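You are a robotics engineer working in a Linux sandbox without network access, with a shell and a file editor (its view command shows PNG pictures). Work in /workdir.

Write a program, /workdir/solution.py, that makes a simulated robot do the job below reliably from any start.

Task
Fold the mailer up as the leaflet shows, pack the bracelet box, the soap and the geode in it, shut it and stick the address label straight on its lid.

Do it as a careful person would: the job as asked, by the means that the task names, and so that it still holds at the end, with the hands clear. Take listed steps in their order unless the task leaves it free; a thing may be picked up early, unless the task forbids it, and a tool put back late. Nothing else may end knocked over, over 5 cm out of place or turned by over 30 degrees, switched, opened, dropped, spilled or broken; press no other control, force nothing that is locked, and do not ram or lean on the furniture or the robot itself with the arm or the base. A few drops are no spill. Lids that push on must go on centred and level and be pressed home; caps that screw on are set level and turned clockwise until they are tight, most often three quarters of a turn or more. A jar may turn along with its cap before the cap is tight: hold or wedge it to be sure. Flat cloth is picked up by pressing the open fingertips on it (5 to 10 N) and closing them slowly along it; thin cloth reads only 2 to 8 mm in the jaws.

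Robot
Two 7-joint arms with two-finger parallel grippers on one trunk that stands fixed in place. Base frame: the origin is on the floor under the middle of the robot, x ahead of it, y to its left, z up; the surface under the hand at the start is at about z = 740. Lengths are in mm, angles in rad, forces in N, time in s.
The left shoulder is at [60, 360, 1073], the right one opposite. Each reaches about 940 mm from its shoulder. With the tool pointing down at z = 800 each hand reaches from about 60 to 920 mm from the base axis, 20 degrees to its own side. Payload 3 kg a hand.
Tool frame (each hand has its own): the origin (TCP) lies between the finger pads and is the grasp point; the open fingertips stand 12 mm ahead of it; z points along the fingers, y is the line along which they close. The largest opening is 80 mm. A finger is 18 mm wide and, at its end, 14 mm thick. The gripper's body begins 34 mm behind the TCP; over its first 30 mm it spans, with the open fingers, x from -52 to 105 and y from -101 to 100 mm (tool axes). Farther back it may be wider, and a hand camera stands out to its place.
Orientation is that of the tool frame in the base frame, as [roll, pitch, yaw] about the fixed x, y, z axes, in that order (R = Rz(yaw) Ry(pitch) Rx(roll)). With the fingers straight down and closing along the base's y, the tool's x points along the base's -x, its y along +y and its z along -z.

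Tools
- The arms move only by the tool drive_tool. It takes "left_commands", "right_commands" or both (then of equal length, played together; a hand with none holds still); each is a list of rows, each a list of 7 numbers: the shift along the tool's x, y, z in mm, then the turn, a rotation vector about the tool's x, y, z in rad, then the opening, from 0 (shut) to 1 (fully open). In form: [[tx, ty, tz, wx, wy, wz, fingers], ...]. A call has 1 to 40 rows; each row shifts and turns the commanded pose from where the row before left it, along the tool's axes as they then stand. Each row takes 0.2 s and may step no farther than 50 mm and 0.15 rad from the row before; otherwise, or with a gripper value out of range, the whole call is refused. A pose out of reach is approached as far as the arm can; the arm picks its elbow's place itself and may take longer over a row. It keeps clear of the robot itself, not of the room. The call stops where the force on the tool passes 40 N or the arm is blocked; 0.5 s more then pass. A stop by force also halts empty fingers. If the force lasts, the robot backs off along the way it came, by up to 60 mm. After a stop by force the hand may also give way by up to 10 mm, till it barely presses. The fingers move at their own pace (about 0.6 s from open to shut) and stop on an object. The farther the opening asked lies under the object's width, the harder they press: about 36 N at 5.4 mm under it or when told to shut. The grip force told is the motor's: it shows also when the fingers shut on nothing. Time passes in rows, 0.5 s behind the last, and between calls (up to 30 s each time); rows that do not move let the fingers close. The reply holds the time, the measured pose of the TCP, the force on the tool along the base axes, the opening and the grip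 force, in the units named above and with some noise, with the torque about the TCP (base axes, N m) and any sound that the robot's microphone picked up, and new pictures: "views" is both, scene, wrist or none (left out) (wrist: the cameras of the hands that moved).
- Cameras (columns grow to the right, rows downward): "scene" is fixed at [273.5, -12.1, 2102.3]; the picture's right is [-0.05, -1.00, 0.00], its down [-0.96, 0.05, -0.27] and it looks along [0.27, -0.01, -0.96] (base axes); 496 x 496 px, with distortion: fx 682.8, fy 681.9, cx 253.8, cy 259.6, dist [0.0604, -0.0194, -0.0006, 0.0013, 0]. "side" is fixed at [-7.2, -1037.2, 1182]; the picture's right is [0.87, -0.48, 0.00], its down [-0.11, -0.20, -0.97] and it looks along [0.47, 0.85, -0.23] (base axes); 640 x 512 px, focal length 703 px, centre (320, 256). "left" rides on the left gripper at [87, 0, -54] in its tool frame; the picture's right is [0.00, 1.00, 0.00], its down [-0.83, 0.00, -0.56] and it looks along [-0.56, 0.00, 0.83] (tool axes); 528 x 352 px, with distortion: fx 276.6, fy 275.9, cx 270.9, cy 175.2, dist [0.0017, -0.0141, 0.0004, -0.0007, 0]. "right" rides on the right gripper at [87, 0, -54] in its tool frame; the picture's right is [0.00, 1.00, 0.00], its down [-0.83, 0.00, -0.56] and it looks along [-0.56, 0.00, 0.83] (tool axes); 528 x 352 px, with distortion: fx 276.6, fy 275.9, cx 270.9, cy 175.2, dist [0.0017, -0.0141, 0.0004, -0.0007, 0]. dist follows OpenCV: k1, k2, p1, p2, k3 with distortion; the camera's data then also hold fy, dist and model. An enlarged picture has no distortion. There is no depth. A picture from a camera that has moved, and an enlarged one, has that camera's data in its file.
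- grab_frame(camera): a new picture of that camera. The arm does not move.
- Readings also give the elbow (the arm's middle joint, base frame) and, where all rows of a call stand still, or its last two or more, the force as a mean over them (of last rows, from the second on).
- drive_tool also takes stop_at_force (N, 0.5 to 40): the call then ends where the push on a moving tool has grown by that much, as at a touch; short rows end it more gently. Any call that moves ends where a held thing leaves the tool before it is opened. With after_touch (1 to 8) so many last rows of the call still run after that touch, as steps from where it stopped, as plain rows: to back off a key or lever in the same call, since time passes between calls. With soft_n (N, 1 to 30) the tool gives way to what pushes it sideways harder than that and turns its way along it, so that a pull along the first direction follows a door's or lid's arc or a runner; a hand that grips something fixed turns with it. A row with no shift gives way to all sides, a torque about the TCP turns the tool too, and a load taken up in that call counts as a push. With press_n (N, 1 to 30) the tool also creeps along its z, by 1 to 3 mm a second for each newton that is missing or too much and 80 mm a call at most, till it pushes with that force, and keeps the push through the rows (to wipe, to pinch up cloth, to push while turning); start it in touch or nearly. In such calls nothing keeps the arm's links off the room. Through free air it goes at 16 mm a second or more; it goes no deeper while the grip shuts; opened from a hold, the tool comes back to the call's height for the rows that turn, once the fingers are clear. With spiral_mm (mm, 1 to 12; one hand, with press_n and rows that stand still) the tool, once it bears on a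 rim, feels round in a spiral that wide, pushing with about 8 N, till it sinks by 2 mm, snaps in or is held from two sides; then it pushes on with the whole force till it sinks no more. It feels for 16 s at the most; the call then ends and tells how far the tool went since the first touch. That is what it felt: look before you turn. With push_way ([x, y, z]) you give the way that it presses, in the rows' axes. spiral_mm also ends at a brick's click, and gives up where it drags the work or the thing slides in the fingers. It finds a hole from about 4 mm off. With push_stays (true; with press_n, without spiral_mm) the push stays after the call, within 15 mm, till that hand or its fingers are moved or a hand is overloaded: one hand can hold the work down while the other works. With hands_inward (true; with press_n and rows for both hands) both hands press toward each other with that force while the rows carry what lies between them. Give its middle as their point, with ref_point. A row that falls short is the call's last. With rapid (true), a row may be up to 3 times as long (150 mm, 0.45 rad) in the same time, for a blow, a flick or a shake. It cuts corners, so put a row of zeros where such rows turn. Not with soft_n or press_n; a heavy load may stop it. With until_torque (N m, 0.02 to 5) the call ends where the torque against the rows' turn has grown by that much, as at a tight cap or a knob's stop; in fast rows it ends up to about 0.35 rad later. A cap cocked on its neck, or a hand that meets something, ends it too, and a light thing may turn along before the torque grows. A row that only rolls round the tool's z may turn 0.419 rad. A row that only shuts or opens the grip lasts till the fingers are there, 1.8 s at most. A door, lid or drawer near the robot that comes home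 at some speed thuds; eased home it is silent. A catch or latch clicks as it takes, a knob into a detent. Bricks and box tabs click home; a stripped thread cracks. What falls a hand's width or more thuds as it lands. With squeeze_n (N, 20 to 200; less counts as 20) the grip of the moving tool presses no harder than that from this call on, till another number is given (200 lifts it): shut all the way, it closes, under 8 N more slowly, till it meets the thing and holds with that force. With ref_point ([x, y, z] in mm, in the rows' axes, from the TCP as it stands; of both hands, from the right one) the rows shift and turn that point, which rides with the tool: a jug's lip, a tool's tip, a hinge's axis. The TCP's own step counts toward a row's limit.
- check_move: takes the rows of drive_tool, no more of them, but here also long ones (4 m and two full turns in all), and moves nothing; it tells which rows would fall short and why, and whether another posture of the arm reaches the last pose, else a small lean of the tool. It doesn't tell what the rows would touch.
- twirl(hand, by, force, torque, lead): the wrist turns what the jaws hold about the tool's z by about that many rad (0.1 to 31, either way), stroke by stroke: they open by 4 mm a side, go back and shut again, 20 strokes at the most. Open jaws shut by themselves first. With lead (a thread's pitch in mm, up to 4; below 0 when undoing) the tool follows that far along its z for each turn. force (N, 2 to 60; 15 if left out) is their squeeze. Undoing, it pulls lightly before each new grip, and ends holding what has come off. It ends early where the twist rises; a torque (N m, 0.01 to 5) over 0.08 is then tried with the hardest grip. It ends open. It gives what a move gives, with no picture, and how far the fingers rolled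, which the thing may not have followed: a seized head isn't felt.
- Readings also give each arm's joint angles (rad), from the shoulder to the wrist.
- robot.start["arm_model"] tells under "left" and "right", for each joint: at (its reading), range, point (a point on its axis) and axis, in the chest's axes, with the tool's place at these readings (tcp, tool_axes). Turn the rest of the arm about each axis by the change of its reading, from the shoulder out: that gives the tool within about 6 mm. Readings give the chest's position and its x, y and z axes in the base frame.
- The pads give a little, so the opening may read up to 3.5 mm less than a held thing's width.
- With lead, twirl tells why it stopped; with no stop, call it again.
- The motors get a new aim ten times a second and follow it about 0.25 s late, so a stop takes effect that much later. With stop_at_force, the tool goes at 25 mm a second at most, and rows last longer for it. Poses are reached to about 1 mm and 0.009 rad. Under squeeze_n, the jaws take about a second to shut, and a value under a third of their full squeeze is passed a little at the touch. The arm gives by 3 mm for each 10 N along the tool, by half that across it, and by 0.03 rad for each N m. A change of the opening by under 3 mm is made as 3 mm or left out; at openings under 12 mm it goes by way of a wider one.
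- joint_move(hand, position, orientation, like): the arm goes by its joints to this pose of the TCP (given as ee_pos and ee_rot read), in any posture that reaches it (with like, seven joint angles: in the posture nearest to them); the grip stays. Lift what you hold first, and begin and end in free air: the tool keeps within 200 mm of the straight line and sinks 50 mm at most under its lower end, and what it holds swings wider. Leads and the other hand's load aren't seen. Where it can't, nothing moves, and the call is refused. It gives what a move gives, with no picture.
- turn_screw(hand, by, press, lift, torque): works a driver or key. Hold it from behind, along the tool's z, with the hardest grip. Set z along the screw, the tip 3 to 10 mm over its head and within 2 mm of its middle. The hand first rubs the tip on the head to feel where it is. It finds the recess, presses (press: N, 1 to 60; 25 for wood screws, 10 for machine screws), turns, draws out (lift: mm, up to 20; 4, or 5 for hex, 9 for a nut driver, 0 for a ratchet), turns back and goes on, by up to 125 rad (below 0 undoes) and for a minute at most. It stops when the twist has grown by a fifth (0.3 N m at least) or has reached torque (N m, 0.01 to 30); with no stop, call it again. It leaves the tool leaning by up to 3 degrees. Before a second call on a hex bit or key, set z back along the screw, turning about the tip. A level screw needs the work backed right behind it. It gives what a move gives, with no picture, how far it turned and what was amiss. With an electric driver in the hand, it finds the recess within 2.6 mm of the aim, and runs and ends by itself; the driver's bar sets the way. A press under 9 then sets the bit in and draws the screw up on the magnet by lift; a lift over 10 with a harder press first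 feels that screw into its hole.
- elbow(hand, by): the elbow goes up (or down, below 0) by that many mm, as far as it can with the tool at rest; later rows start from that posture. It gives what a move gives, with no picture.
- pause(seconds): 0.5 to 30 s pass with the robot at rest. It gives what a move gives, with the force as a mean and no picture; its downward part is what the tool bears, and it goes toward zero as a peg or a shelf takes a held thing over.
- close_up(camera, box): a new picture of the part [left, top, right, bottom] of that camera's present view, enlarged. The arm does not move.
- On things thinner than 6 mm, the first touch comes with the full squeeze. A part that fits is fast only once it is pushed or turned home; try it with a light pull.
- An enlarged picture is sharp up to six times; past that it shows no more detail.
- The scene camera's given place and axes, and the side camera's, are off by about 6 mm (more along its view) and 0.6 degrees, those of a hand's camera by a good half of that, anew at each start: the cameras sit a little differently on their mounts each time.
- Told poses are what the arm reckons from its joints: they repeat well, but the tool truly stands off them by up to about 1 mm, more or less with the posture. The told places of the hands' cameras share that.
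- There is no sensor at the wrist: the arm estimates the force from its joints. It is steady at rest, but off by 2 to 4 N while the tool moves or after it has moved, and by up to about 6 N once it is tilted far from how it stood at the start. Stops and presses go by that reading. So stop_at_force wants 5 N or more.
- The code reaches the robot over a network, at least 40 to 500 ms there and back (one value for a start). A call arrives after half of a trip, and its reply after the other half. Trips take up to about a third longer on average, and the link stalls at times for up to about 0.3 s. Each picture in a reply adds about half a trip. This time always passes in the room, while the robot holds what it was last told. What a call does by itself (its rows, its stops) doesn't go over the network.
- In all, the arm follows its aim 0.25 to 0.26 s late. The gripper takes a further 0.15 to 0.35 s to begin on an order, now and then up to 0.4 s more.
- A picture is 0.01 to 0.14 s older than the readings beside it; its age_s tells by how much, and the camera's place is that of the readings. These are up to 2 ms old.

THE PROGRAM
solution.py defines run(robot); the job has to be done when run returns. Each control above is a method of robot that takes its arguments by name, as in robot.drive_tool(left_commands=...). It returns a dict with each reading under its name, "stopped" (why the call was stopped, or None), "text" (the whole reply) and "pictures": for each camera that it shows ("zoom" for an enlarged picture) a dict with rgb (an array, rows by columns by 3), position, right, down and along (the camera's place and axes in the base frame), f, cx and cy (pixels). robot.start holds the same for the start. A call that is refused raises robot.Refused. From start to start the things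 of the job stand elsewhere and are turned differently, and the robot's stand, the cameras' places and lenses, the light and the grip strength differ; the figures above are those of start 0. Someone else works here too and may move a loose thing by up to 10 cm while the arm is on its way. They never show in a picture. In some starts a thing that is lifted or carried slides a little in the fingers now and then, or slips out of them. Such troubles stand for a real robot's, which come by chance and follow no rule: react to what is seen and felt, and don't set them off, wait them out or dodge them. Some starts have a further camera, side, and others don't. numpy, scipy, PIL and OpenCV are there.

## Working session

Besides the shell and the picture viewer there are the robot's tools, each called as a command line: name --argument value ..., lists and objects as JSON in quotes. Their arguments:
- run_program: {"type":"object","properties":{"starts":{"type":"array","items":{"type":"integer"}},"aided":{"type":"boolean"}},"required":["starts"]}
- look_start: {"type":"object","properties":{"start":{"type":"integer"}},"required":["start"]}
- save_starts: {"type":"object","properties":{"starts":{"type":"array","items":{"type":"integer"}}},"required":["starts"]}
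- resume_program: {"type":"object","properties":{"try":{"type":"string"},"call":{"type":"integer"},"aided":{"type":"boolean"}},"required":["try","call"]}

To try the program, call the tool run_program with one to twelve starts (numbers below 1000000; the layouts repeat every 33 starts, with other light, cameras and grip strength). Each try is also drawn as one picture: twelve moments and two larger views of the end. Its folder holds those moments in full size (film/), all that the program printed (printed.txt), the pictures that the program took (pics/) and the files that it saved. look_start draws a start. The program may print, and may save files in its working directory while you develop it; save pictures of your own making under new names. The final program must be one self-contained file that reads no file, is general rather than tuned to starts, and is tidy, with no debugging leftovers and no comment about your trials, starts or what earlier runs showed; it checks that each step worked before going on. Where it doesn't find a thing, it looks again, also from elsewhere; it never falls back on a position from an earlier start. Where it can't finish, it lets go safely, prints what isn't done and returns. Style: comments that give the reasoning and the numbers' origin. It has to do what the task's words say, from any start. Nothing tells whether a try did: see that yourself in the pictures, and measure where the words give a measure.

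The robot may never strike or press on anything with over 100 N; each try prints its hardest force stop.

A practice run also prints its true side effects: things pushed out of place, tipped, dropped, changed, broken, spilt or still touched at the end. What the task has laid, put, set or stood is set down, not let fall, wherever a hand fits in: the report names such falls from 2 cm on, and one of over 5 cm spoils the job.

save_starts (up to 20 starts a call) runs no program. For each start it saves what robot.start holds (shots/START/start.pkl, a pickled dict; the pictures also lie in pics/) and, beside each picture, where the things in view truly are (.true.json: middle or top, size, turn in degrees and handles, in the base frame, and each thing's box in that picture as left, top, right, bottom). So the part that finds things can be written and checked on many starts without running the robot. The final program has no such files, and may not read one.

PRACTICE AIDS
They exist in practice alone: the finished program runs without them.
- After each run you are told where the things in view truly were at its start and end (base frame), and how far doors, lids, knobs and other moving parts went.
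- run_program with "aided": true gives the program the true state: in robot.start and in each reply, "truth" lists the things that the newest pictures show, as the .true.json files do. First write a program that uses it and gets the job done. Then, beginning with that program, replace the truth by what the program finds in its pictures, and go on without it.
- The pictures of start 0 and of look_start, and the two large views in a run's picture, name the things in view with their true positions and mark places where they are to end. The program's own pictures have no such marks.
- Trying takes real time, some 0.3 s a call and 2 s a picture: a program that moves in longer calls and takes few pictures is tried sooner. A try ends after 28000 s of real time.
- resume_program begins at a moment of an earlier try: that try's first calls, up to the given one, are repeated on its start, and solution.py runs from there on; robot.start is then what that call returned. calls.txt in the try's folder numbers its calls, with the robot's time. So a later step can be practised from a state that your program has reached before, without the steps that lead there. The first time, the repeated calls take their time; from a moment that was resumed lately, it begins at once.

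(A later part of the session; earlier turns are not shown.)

View /tmp/m.png

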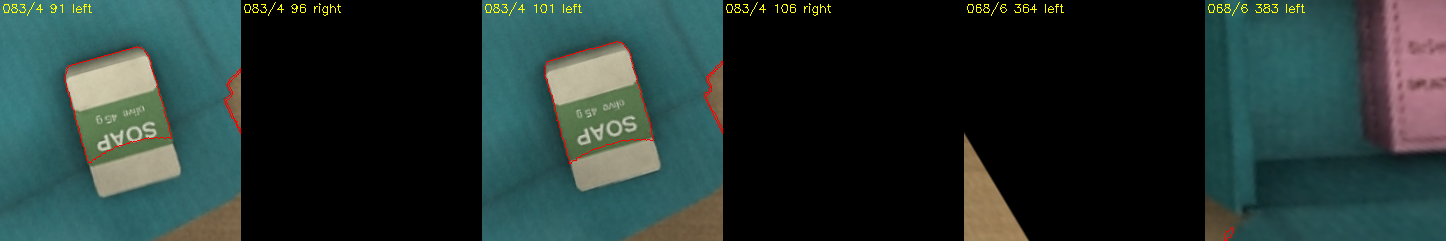

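```bash
cd /workdir && ls && wc -l src/*.py
```

```text
dev
pics
runs
shots
solution.py
src
start0
   191 src/a_geometry.py
   355 src/b_vision.py
   371 src/c_motion.py
   258 src/d_plan.py
   826 src/e_steps.py
     9 src/f_run.py
  2010 total
```

```bash
cd /workdir && cat src/a_*.py src/b_*.py
```

```text
"""Folds a flat mailer, packs three goods in it, shuts it and sticks the address label on.

Lengths are in mm and angles in degrees. The mailer's frame has its origin on the table under
the middle of the base, u toward the right wall, v toward the lid and z up.

The mailer is followed by fitting a hinged model of it to its outline in the pictures. Each step
looks, acts, looks again and is repeated if the model does not show what the step was for.
"""
from itertools import islice

import cv2
import numpy as np
from scipy import ndimage
from scipy.spatial.transform import Rotation

HANDS = ('left', 'right')
HAND_ON = {-1: 'left', 1: 'right'}      # the hand on the -u and the +u side, lid away from the robot
OUTWARD = {'left': 1, 'right': -1}      # each hand's own side along the robot's y
SHOULDER = {'left': np.array([60., 360.]), 'right': np.array([60., -360.])}
TABLE = 740.                            # as told; the hands feel for it where a millimetre matters


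class Trouble(Exception):
    """A step did not go as it should."""


class Knock(Trouble):
    """The robot stopped a move because a hand met something."""


# ---------------------------------------------------------------- poses

def sin(a):
    return np.sin(np.radians(a))


def cos(a):
    return np.cos(np.radians(a))


def unit(a):
    return np.array([cos(a), sin(a)])


def bearing(d):
    return np.degrees(np.arctan2(d[1], d[0]))


def wrap(a, low=-180., span=360.):
    return (a - low) % span + low


def ramp(a, *knots):
    """Piecewise linear function of a through the points x0, y0, x1, y1, ..."""
    return float(np.interp(a, knots[0::2], knots[1::2]))


def rotation(vector):
    return cv2.Rodrigues(np.radians(np.asarray(vector, float)))[0]


def pose(p, R=np.eye(3)):
    M = np.eye(4)
    M[:3, :3], M[:3, 3] = R, p
    return M


def flat(x, y, yaw, z=TABLE):
    return pose([x, y, z], rotation([0, 0, yaw]))


def apply(M, points):
    return np.asarray(points, float) @ M[:3, :3].T + M[:3, 3]


def moved(M, shift):
    return pose(M[:3, 3] + shift, M[:3, :3])


def raised(M, dz):
    return moved(M, [0, 0, dz])


def down(camera, lean_to=0., lean=0.):
    """A hand that points down, its camera toward the bearing `camera`, its top leant toward `lean_to`."""
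    return rotation(lean * np.array([-sin(lean_to), cos(lean_to), 0])) @ rotation([0, 0, camera]) @ np.diag([1., -1, -1])


def tip(p, R, x=0., y=0.):
    """The tool pose that puts the point (x, y) of the fingertips' end plane at p."""
    return pose(np.asarray(p, float) - R @ [x, y, 12], R)


def finger_edge(p, R, toward, opening):
    """The tool pose that puts the outer bottom edge of the finger facing `toward` at p."""
    return tip(p, R, y=np.sign(R[:2, 1] @ toward) * (opening / 2 + 14))


def hand_balls(opening):
    """The hand as balls (x, y, z, radius) in the tool frame, sized from pictures of it."""
    balls = [(0, s * (opening / 2 + y), z, r) for s in (1, -1) for y, z, r in ((7, 3, 9), (10, -10, 9), (16, -25, 11))]
    balls += [(0, y, -54, 21) for y in np.linspace(-80, 80, 9)] + [(0, y, -82, 27) for y in np.linspace(-75, 75, 7)]
    balls += [(92, 0, -67, 19), (70, 0, -82, 9), (50, 0, -95, 9), (-40, 0, -65, 17), (-40, 0, -82, 17)]
    balls += [(3, -55, -135, 30), (0, 0, -135, 46), (0, 0, -170, 46), (0, 0, -205, 54), (0, 0, -245, 54)]
    return np.array(balls, float)


def box_distance(frame, half, points):
    q = np.abs((points - frame[:3, 3]) @ frame[:3, :3]) - half
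    return np.linalg.norm(np.maximum(q, 0), axis=-1) + np.minimum(q.max(-1), 0)


# ---------------------------------------------------------------- the mailer's model

CARD = 3.
SIDE = {-1: 'left ', 1: 'right '}


def cut_blank():
    """name: (parent, point on the crease, way out from the crease, outline), measured on the flat blank."""
    def both(half):
        return half + [(-u, v) for u, v in half[::-1]]
    panels = {
        'base': (None, None, None, both([(93, -54), (93, 54)])),
        'front': ('base', (0, -54), (0, -1), both([(90.5, -111.5), (90.5, -54)])),
        'back': ('base', (0, 54), (0, 1), both([(90.5, 54), (90.5, 111.5)])),
        'lid': ('back', (0, 111.5), (0, 1), both([(82.5, 111.5), (82.5, 215.5)])),
        'tuck': ('lid', (0, 215.5), (0, 1), both([(77, 215.5), (77, 245), (75.5, 253), (71, 260), (63, 265.2), (53, 266.8)]))}
    ear = [(90, 56.8), (135.2, 56.8), (139.2, 61), (139.2, 93.5), (114.3, 107.7), (90, 109.3)]
    wing = [(81.3, 114), (89.7, 115.2), (97.7, 118.8), (105.4, 124.5), (114.5, 134), (123.5, 146.5), (130.4, 158.5),
            (130.4, 191.5), (81.3, 209.2)]
    for s, side in SIDE.items():
        for name, parent, outline in (
                ('back ear', 'back', ear), ('front ear', 'front', [(u, -v) for u, v in ear]), ('wing', 'lid', wing),
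                ('outer', 'base', [(93, -55.3), (151, -55.3), (151, 55.3), (93, 55.3)]),
                ('top', side + 'outer', [(151, -51.2), (158, -51), (158, 51), (151, 51.2)]),
                ('inner', side + 'top', [(158, -51), (213.2, -47.9), (213.2, 47.9), (158, 51)])):
            panels[side + name] = (parent, (s * outline[0][0], 0), (s, 0), [(s * u, v) for u, v in outline])
    return panels


PANELS = cut_blank()
OUTLINE = {name: np.c_[panel[3], np.full(len(panel[3]), CARD / 2)] for name, panel in PANELS.items()}


def rim_samples(name):
    """Points along a panel's rim, with the rim's outward normal and whether the rim is a crease there."""
    corners = OUTLINE[name]
    creases = [(point, way) for other, (parent, point, way, _) in PANELS.items() if parent and name in (other, parent)]
    rows = []
    for a, b in zip(corners, np.roll(corners, -1, 0)):
        length = np.linalg.norm(b - a)
        normal = np.cross(b - a, [0, 0, 1]) / length
        normal *= np.sign(normal @ (a - corners.mean(0)))
        crease = any(abs(normal[:2] @ way) > .99 and abs((a[:2] - point) @ way) < 1.5 for point, way in creases)
        count = int(length // 6)
        rows += [[*(a + (b - a) * (i + .5) / count), *normal, crease] for i in range(count)]
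    return np.array(rows)


RIM = {name: rim_samples(name) for name in PANELS}
BLANK_POINTS = np.vstack([rim[::3, :3] for rim in RIM.values()])


def frame_of(state):
    """A mailer's state is a dict of x, y, yaw and the fold angle of each panel that is not flat."""
    return flat(state['x'], state['y'], state['yaw'])


def panel_frames(state):
    frames = {'base': frame_of(state)}
    for name, (parent, point, way, _) in PANELS.items():
        if parent:
            frames[name] = frames[parent]
            if state.get(name):
                R = rotation(np.array([way[1], -way[0], 0]) * state[name])
                hinge = np.array([*point, CARD / 2])
                frames[name] = frames[parent] @ pose(hinge - R @ hinge, R)
    return frames


def panel_boxes(state):
    return [(frame @ pose((OUTLINE[name].max(0) + OUTLINE[name].min(0)) / 2), np.ptp(OUTLINE[name], axis=0) / 2 + [0, 0, CARD / 2])
            for name, frame in panel_frames(state).items()]


def middle_of(state):
    points = np.vstack([apply(frame, OUTLINE[name]) for name, frame in panel_frames(state).items()])
    return (points.max(0) + points.min(0)) / 2


# ---------------------------------------------------------------- pictures

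WOOD = np.array([150., 127., 92.])      # each picture is scaled so that the table has this colour
GOODS = {'bracelet box': (56., 88., 19.), 'soap': (44., 64., 18.), 'geode': (48., 56., 19.)}
LABEL = (88., 46.)
FEEDER = (118., 120., 75.)              # the label lies on its top, with its middle over the front face


def chroma(rgb):
    """Log ratios red/green and blue/green: they tell colours apart whatever the shade."""
    logs = np.log(np.asarray(rgb, np.float32) + 6)
    return logs[..., 0] - logs[..., 1], logs[..., 2] - logs[..., 1]


class Camera:
    """What is learnt about a camera: how far it sits off its told place and axes, and its colour cast."""

    def __init__(self, name):
        self.name = name
        self.spread = np.array([6, 6, 10, .6, .6, .6] if name == 'scene' else [3.5, 3.5, 6, .35, .35, .35])    # as told
        self.error = np.zeros(6)
        self.gain = 1.


class View:
    """A picture, its camera and what its colours say. `balls` cover the hands, which hide what is behind them."""

    def __init__(self, picture, camera, balls):
        self.camera = camera
        axes = np.array([picture['right'], picture['down'], picture['along']], float).T
        self.told = pose(picture['position'], Rotation.from_matrix(axes).as_matrix())
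        self.focal = np.array([picture['f'], picture.get('fy', picture['f'])], float)
        self.centre = np.array([picture['cx'], picture['cy']], float) - .5
        self.dist = picture.get('dist')
        rgb = cv2.GaussianBlur(np.asarray(picture['rgb'], np.float32), (0, 0), .6)
        self.shape = rgb.shape[:2]
        self.clear = np.ones(self.shape, np.uint8)
        pixels, depths = self.project(balls[:, :3])
        for pixel, depth, radius in zip(pixels, depths, balls[:, 3]):
            if depth > 2.5 * radius + 30 and np.abs(pixel).max() < 2000:
                cv2.circle(self.clear, tuple(int(c) for c in pixel), int(1.25 * radius * self.focal[0] / depth), 0, -1)
        self.clear = self.clear > 0
        self.balance(rgb)
        rgb *= camera.gain
        self.red, self.blue = chroma(rgb)
        self.light = rgb.mean(-1) / WOOD.mean()
        self.tealness = (rgb[..., 1] + rgb[..., 2]) / 2 - rgb[..., 0]
        self.teal = (self.red < -.33) & (np.abs(self.blue) < .25) & self.clear
        self.warm = (self.red - self.blue > .22) & (self.red > -.02) & (self.blue < -.06) & self.clear

    def balance(self, rgb):
        """Sets the camera's gains so that the wood in the middle of the table has its usual colour."""
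        x, y = np.meshgrid(np.arange(540, 720, 6.), np.arange(-450, 520, 6.))
        colours = self.sample(rgb, np.stack([x, y, np.full_like(x, TABLE)], -1)).reshape(-1, 3)
        red, blue = chroma(colours)
        colours = colours[(red > 0) & (red < .36) & (blue < -.13) & (blue > -.55)]
        if len(colours) > 500:
            self.camera.gain = WOOD / np.median(colours, 0)

    def frame(self):
        return self.told @ pose(self.camera.error[:3], rotation(self.camera.error[3:]))

    def project(self, points):
        frame = self.frame()
        q = (points - frame[:3, 3]) @ frame[:3, :3]
        xy = q[..., :2] / np.maximum(q[..., 2:], 10)
        if self.dist is not None:
            k1, k2, p1, p2, k3 = self.dist
            x, y = np.clip(xy[..., 0], -1.3, 1.3), np.clip(xy[..., 1], -1.3, 1.3)
            r = x * x + y * y
            xy = xy * (1 + r * (k1 + r * (k2 + r * k3)))[..., None] + np.stack(
                [2 * p1 * x * y + p2 * (r + 2 * x * x), 2 * p2 * x * y + p1 * (r + 2 * y * y)], -1)
        return xy * self.focal + self.centre, q[..., 2]

    def sample(self, image, points):
        """The image's values at a two-dimensional array of points in the room; zero outside the picture."""
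        return lookup(image, self.project(points)[0])

    def silhouette(self, frames, shrink=1):
        mask = np.zeros((self.shape[0] // shrink, self.shape[1] // shrink), np.uint8)
        corners = self.project(np.vstack([apply(frame, OUTLINE[name]) for name, frame in frames.items()]))[0]
        corners = np.clip(((corners + .5) / shrink - .5) * 8, -3e4, 3e4).astype(np.int32)
        for polygon in np.split(corners, np.cumsum([len(OUTLINE[name]) for name in frames])[:-1]):
            cv2.fillConvexPoly(mask, polygon, 1, shift=3)
        return mask


def lookup(image, pixels):
    pixels = pixels.astype(np.float32)
    return cv2.remap(np.asarray(image, np.float32), pixels[..., 0], pixels[..., 1], cv2.INTER_LINEAR)


def plane(centre, reach, cell, z):
    """A square of points at height z: rows run along x, columns along y."""
    steps = np.arange(-reach, reach + cell / 2, cell)
    x, y = np.meshgrid(centre[0] + steps, centre[1] + steps, indexing='ij')
    return np.stack([x, y, np.full_like(x, z)], -1)


def largest_patch(mask):
    labels, count = ndimage.label(mask)
    if not count:
        return mask
    return labels == 1 + np.argmax(np.bincount(labels.ravel())[1:])


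# ---------------------------------------------------------------- finding the mailer

def overlap_score(views, around):
    """A function that tells how much teal, less how much table, a state's silhouette covers (mm^2 per view)."""
    gains = []
    for view in views:
        gain = np.where(view.teal, 1, np.where(view.warm, -1, -.15 * view.clear)).astype(np.float32)
        gain = cv2.resize(gain, (view.shape[1] // 2, view.shape[0] // 2), interpolation=cv2.INTER_AREA)
        gains.append(gain * (2 * view.project(around)[1] / view.focal[0]) ** 2 / len(views))

    def score(state):
        frames = panel_frames(state)
        return sum(float(gain[view.silhouette(frames, 2) > 0].sum()) for view, gain in zip(views, gains))
    return score


def climb(score, guess, spread):
    """Pattern search over the entries named in `spread`, held weakly to the guess."""
    ways = [{name: 1} for name in spread]
    ways += [{PANELS[name][0]: 1, name: -1} for name in spread if name in PANELS and PANELS[name][0] in spread]

    def value(state):
        return score(state) - 15 * sum(((state[name] - guess[name]) / spread[name]) ** 2 for name in spread)
    guess = {**dict.fromkeys(spread, 0.), **guess}
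    best, most = guess, value(guess)
    for share in (1, .5, .25, .12):
        for _ in range(6):
            before = most
            for way in ways:
                step = share * min(spread[name] for name in way)
                for sign in (1, -1):
                    state = {**best, **{name: best[name] + sign * step * k for name, k in way.items()}}
                    worth = value(state)
                    if worth > most:
                        best, most = state, worth
                        break
            if most == before:
                break
    return best, most


def match_edges(view, state, reach):
    """Pairs points of the model's outline with the nearest step from teal to table across it."""
    frames = panel_frames(state)
    covered = view.silhouette(frames)
    eye = view.frame()[:3, 3]
    rows = []
    for index, (name, frame) in enumerate(frames.items()):
        sight = eye - apply(frame, OUTLINE[name].mean(0))
        facing = sight @ frame[:3, 2] / np.linalg.norm(sight)
        if abs(facing) < .15:
            continue
        local, outward, crease = RIM[name][:, :3].copy(), RIM[name][:, 3:6], RIM[name][:, 6]
        local[:, 2] += np.sign(facing) * CARD / 2 * (1 - crease)       # cut edges are brown: only the face is teal
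        pixels, depth = view.project(apply(frame, local))
        along = view.project(apply(frame, local + np.cross(outward, [0, 0, 1])))[0] - pixels
        normal = along[:, ::-1] * [1, -1] / (np.linalg.norm(along, axis=1, keepdims=True) + 1e-9)
        normal *= np.sign(((view.project(apply(frame, local + outward))[0] - pixels) * normal).sum(1, keepdims=True))
        bulge = crease * CARD / 2 * view.focal[0] / np.maximum(depth, 10)
        rows.append(np.c_[np.full(len(local), index), local, normal, pixels + normal * bulge[:, None], bulge][depth > 60])
    rows = np.vstack(rows)
    rows = rows[lookup(covered, (rows[:, 6:8] + 3 * rows[:, 4:6])[None])[0] < .1]
    offsets = np.arange(-reach - 3, reach + 3.1, .5)
    pixels = rows[:, None, 6:8] + offsets[:, None] * rows[:, None, 4:6]
    tealness, teal, warm = (lookup(image, pixels) for image in (view.tealness, view.teal, view.warm))
    fall = (tealness[:, 4:-8] - tealness[:, 8:-4])
    valid = (teal[:, 1:-11] > .5) & (warm[:, 11:-1] > .5)
    best = np.argmax(valid * fall / (1 + (offsets[6:-6] / reach) ** 2), 1)
    each = np.arange(len(rows))
    near = np.clip(best[:, None] + np.arange(-3, 4), 0, fall.shape[1] - 1)
    weight = np.maximum(fall[each[:, None], near] - .5 * fall[each, best][:, None], 0) + 1e-9
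    found = (weight * offsets[6:-6][near]).sum(1) / weight.sum(1)
    good = valid[each, best] & (fall[each, best] > 8)
    rows[:, 6:8] += rows[:, 4:6] * (found - rows[:, 8])[:, None]
    return rows[good]


def fit_edges(views, state, spread, cameras=()):
    """Refines the entries of the state named in `spread`, and the given cameras' errors, on the outline's edges.

    Returns the state and the share of the edge points that lie within a pixel and a half of the model."""
    names = list(spread)
    prior = np.r_[[state.get(name, 0.) for name in names], np.zeros(6 * len(cameras))]
    sigma = np.concatenate([[spread[name] for name in names]] + [camera.spread for camera in cameras])
    x = np.concatenate([prior[:len(names)]] + [camera.error for camera in cameras])

    def unpack(x):
        for camera, error in zip(cameras, x[len(names):].reshape(-1, 6)):
            camera.error = error
        return {**state, **dict(zip(names, x))}

    def misses(x):
        frames = np.array(list(panel_frames(unpack(x)).values()))
        parts = []
        for view, rows in zip(views, matches):
            frame = frames[rows[:, 0].astype(int)]
            points = np.einsum('nij,nj->ni', frame[:, :3, :3], rows[:, 1:4]) + frame[:, :3, 3]
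            parts.append(((view.project(points)[0] - rows[:, 6:8]) * rows[:, 4:6]).sum(1))
        return np.concatenate(parts)

    for reach in (12, 9, 6, 4, 3, 3):
        matches = [match_edges(view, unpack(x), reach) for view in views]
        miss = misses(x)
        if len(miss) < 20:
            return unpack(x), 0.
        slope = np.stack([misses(x + .01 * step) - miss for step in np.eye(len(x))], 1) / .01
        change = np.zeros(len(x))
        for _ in range(5):
            weight = .3 / (1 + ((miss + slope @ change) / (reach / 4)) ** 2) ** 2
            change = np.linalg.solve(slope.T @ (weight[:, None] * slope) + np.diag(sigma ** -2.),
                                     -slope.T @ (weight * miss) - (x - prior) / sigma ** 2)
        x = x + change
    matches = [match_edges(view, unpack(x), 8) for view in views]
    return unpack(x), float(np.mean(np.abs(misses(x)) < 1.5))


def agreement(views, state):
    """How well the state's silhouette and the teal around it coincide (0 to 1), over all views."""
    frames = panel_frames(state)
    shared = either = 0
    for view in views:
        covered = view.silhouette(frames) > 0
        labels = ndimage.label(view.teal)[0]
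        teal = np.isin(labels, np.unique(labels[covered & view.teal]))
        shared += (covered & teal).sum()
        either += (teal | covered & view.warm).sum()
    return shared / max(either, 1)


def follow(views, guesses, spread):
    """The mailer's state, searched near the guesses and, if it may have moved, around them. None if nothing fits."""
    score = overlap_score(views, middle_of(guesses[0]))
    guesses = guesses + [{**guesses[0], name: other.get(name, 0.)} for other in guesses[1:] for name in PANELS
                         if abs(guesses[0].get(name, 0.) - other.get(name, 0.)) > 60]        # one fold of several may have failed
    for wide in (False, True):
        if wide and 'x' in spread:
            steps = np.arange(-150, 151, 30)
            guesses = sorted(({**guess, 'x': guess['x'] + x, 'y': guess['y'] + y, 'yaw': guess['yaw'] + turn} for guess in guesses
                              for x in steps for y in steps for turn in range(-45, 46, 15)), key=score)[-3:]
        scaled = {name: size * (2.5 if wide else 1) for name, size in spread.items()}
        state = max((climb(score, guess, scaled) for guess in guesses), key=lambda found: found[1])[0]
        state, share = fit_edges(views, state, spread)
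        if share > .5 and agreement(views, state) > .92:
            return state
    return None


def find_blank(views):
    """Tries the flat blank at every place and turn on a map of the teal that the views show."""
    cell = 6.
    points = plane((600, 0), 540, cell, TABLE + CARD)
    gain = sum(view.sample(view.teal * 1. - view.warm - .3 * (view.clear & ~view.teal & ~view.warm), points) for view in views)
    best = None
    for yaw in range(-180, 180, 3):
        stencil = np.zeros((101, 101), np.float32)
        for corners in OUTLINE.values():
            cv2.fillConvexPoly(stencil, np.int32((apply(flat(0, 0, yaw), corners)[:, 1::-1] / cell + 50) * 8), 1, shift=3)
        scores = cv2.filter2D(gain.astype(np.float32), -1, stencil, borderType=cv2.BORDER_CONSTANT) / stencil.sum()
        where = np.unravel_index(np.argmax(scores), scores.shape)
        if best is None or scores[where] > best[0]:
            best = scores[where], {'x': points[where][0], 'y': points[where][1], 'yaw': float(yaw)}
    return best[1] if best[0] > .4 else None


# ---------------------------------------------------------------- finding the other things

def mark_of(view, name):
    """The colour that only this good has: pink card, the soap's green band, purple crystals."""
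    if name == 'bracelet box':
        return (view.red > .3) & (view.blue > -.08) & (view.blue < .45) & (view.light > .4) & view.clear
    if name == 'soap':
        return (view.red < -.07) & (view.blue < -.22) & (view.light > .4) & view.clear
    return (view.blue > .55) & (view.red > .1) & view.clear


def top_of(view, name):
    """The colours of a good's top: its mark, with the cream soap or the geode's pale rim."""
    mask = mark_of(view, name)
    if name == 'soap':
        pale = (view.red < .11) & (view.light > 1.1) | (view.red < .08) & (view.blue > -.24) & (view.light > .7)      # in light or shade
        mask = mask | pale & (view.red > -.3) & (view.blue < -.07)
    if name == 'geode':
        mask = mask | (view.blue > -.12) & (view.red > -.27) & (view.red < .22) & (view.light > .6) | (view.blue > .3)
    return mask & view.clear


def spot_good(views, name, floor=TABLE):
    """Where most of the views show a good's mark, or None."""
    points = plane((620, 150), 520, 4., floor + GOODS[name][2])
    marked = sum(ndimage.uniform_filter(view.sample(mark_of(view, name), points), 5) for view in views)
    bare = sum(ndimage.uniform_filter(view.sample(view.warm & ~top_of(view, name), points), 3) for view in views)
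    score = ndimage.uniform_filter(marked - bare, 7 if name == 'bracelet box' else 2)
    return points[largest_patch(score > .7 * score.max())].mean(0)[:2] if score.max() > .45 else None


def rectangle(points):
    """Middle, bearing of the short side, short and long side of the least rectangle around the points."""
    centre, (a, b), angle = cv2.minAreaRect(points[:, :2].astype(np.float32))
    return np.array(centre), wrap(angle + 90 * (a > b), -90, 180), min(a, b) + .5, max(a, b) + .5


def measure_good(view, name, near, floor=TABLE):
    """The pose of a good near a place: x runs along its short side. None if it is not seen whole."""
    short, long, height = GOODS[name]
    points = plane(near, 150, 1., floor + height)
    mark = largest_patch(ndimage.binary_opening(view.sample(mark_of(view, name), points) > .5, iterations=2))
    if mark.sum() < 120:
        return None
    top = view.sample(top_of(view, name), points) > .5
    top &= np.linalg.norm(points - points[mark].mean(0), axis=-1) < np.hypot(short, long) / 2 + 14
    top = ndimage.binary_fill_holes(ndimage.binary_closing(top, iterations=2))
    top = largest_patch(ndimage.binary_opening(top, iterations=4))
    if name != 'geode':
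        # A box shows a side too. Its top is what stays of the patch when that is slid away by the side's width.
        shift = (points[mark].mean(0) - view.frame()[:3, 3]) * (height / (view.frame()[2, 3] - floor))
        top &= ndimage.shift(top, shift[:2] * (1. if name == 'bracelet box' else .6), order=0)
    if top.sum() < .5 * short * long:
        return None
    centre, yaw, a, b = rectangle(points[top])
    if abs(a - short) > 9 or abs(b - long) > 10:
        return None
    if name == 'geode':
        # An uneven stone sits still in the jaws where it is narrowest.
        yaw = min(range(-90, 90, 2), key=lambda turn: np.ptp(points[top][:, :2] @ unit(turn)))
    return flat(*centre, yaw, floor)


def white_patches(view, points, least_light):
    """Rectangles round the patches of white that have about the label's size."""
    white = (np.abs(view.red) < .16) & (view.blue > -.17) & (view.blue < .17) & (view.light > least_light) & view.clear
    cell = points[1, 0, 0] - points[0, 0, 0]
    mask = ndimage.binary_fill_holes(ndimage.binary_closing(view.sample(white, points) > .5, iterations=int(3 / cell)))
    labels, count = ndimage.label(ndimage.binary_opening(mask, iterations=int(7 / cell)))
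    patches = [rectangle(points[labels == 1 + k]) for k in range(count)]
    return [patch for patch in patches if abs(patch[2] - LABEL[1]) < 8 and abs(patch[3] - LABEL[0]) < 9]


def find_label(view, near=(620, -280), reach=360):
    """The pose of the label on its feeder, x pointing into the feeder. None if it is not seen whole."""
    points = plane(near, reach, 2. if reach > 150 else .5, TABLE + FEEDER[2])
    dark = (view.light < .95) & (view.blue > -.05) & (view.red < .08) & (view.red > -.3)
    for centre, yaw, _, _ in white_patches(view, points, 1.2):
        for way in (yaw, yaw + 180):
            frame = flat(*centre, way, TABLE + FEEDER[2])
            if view.sample(dark, apply(frame, plane((68, 0), 36, 6., 0))).mean() > .75:
                return frame
    return None
```

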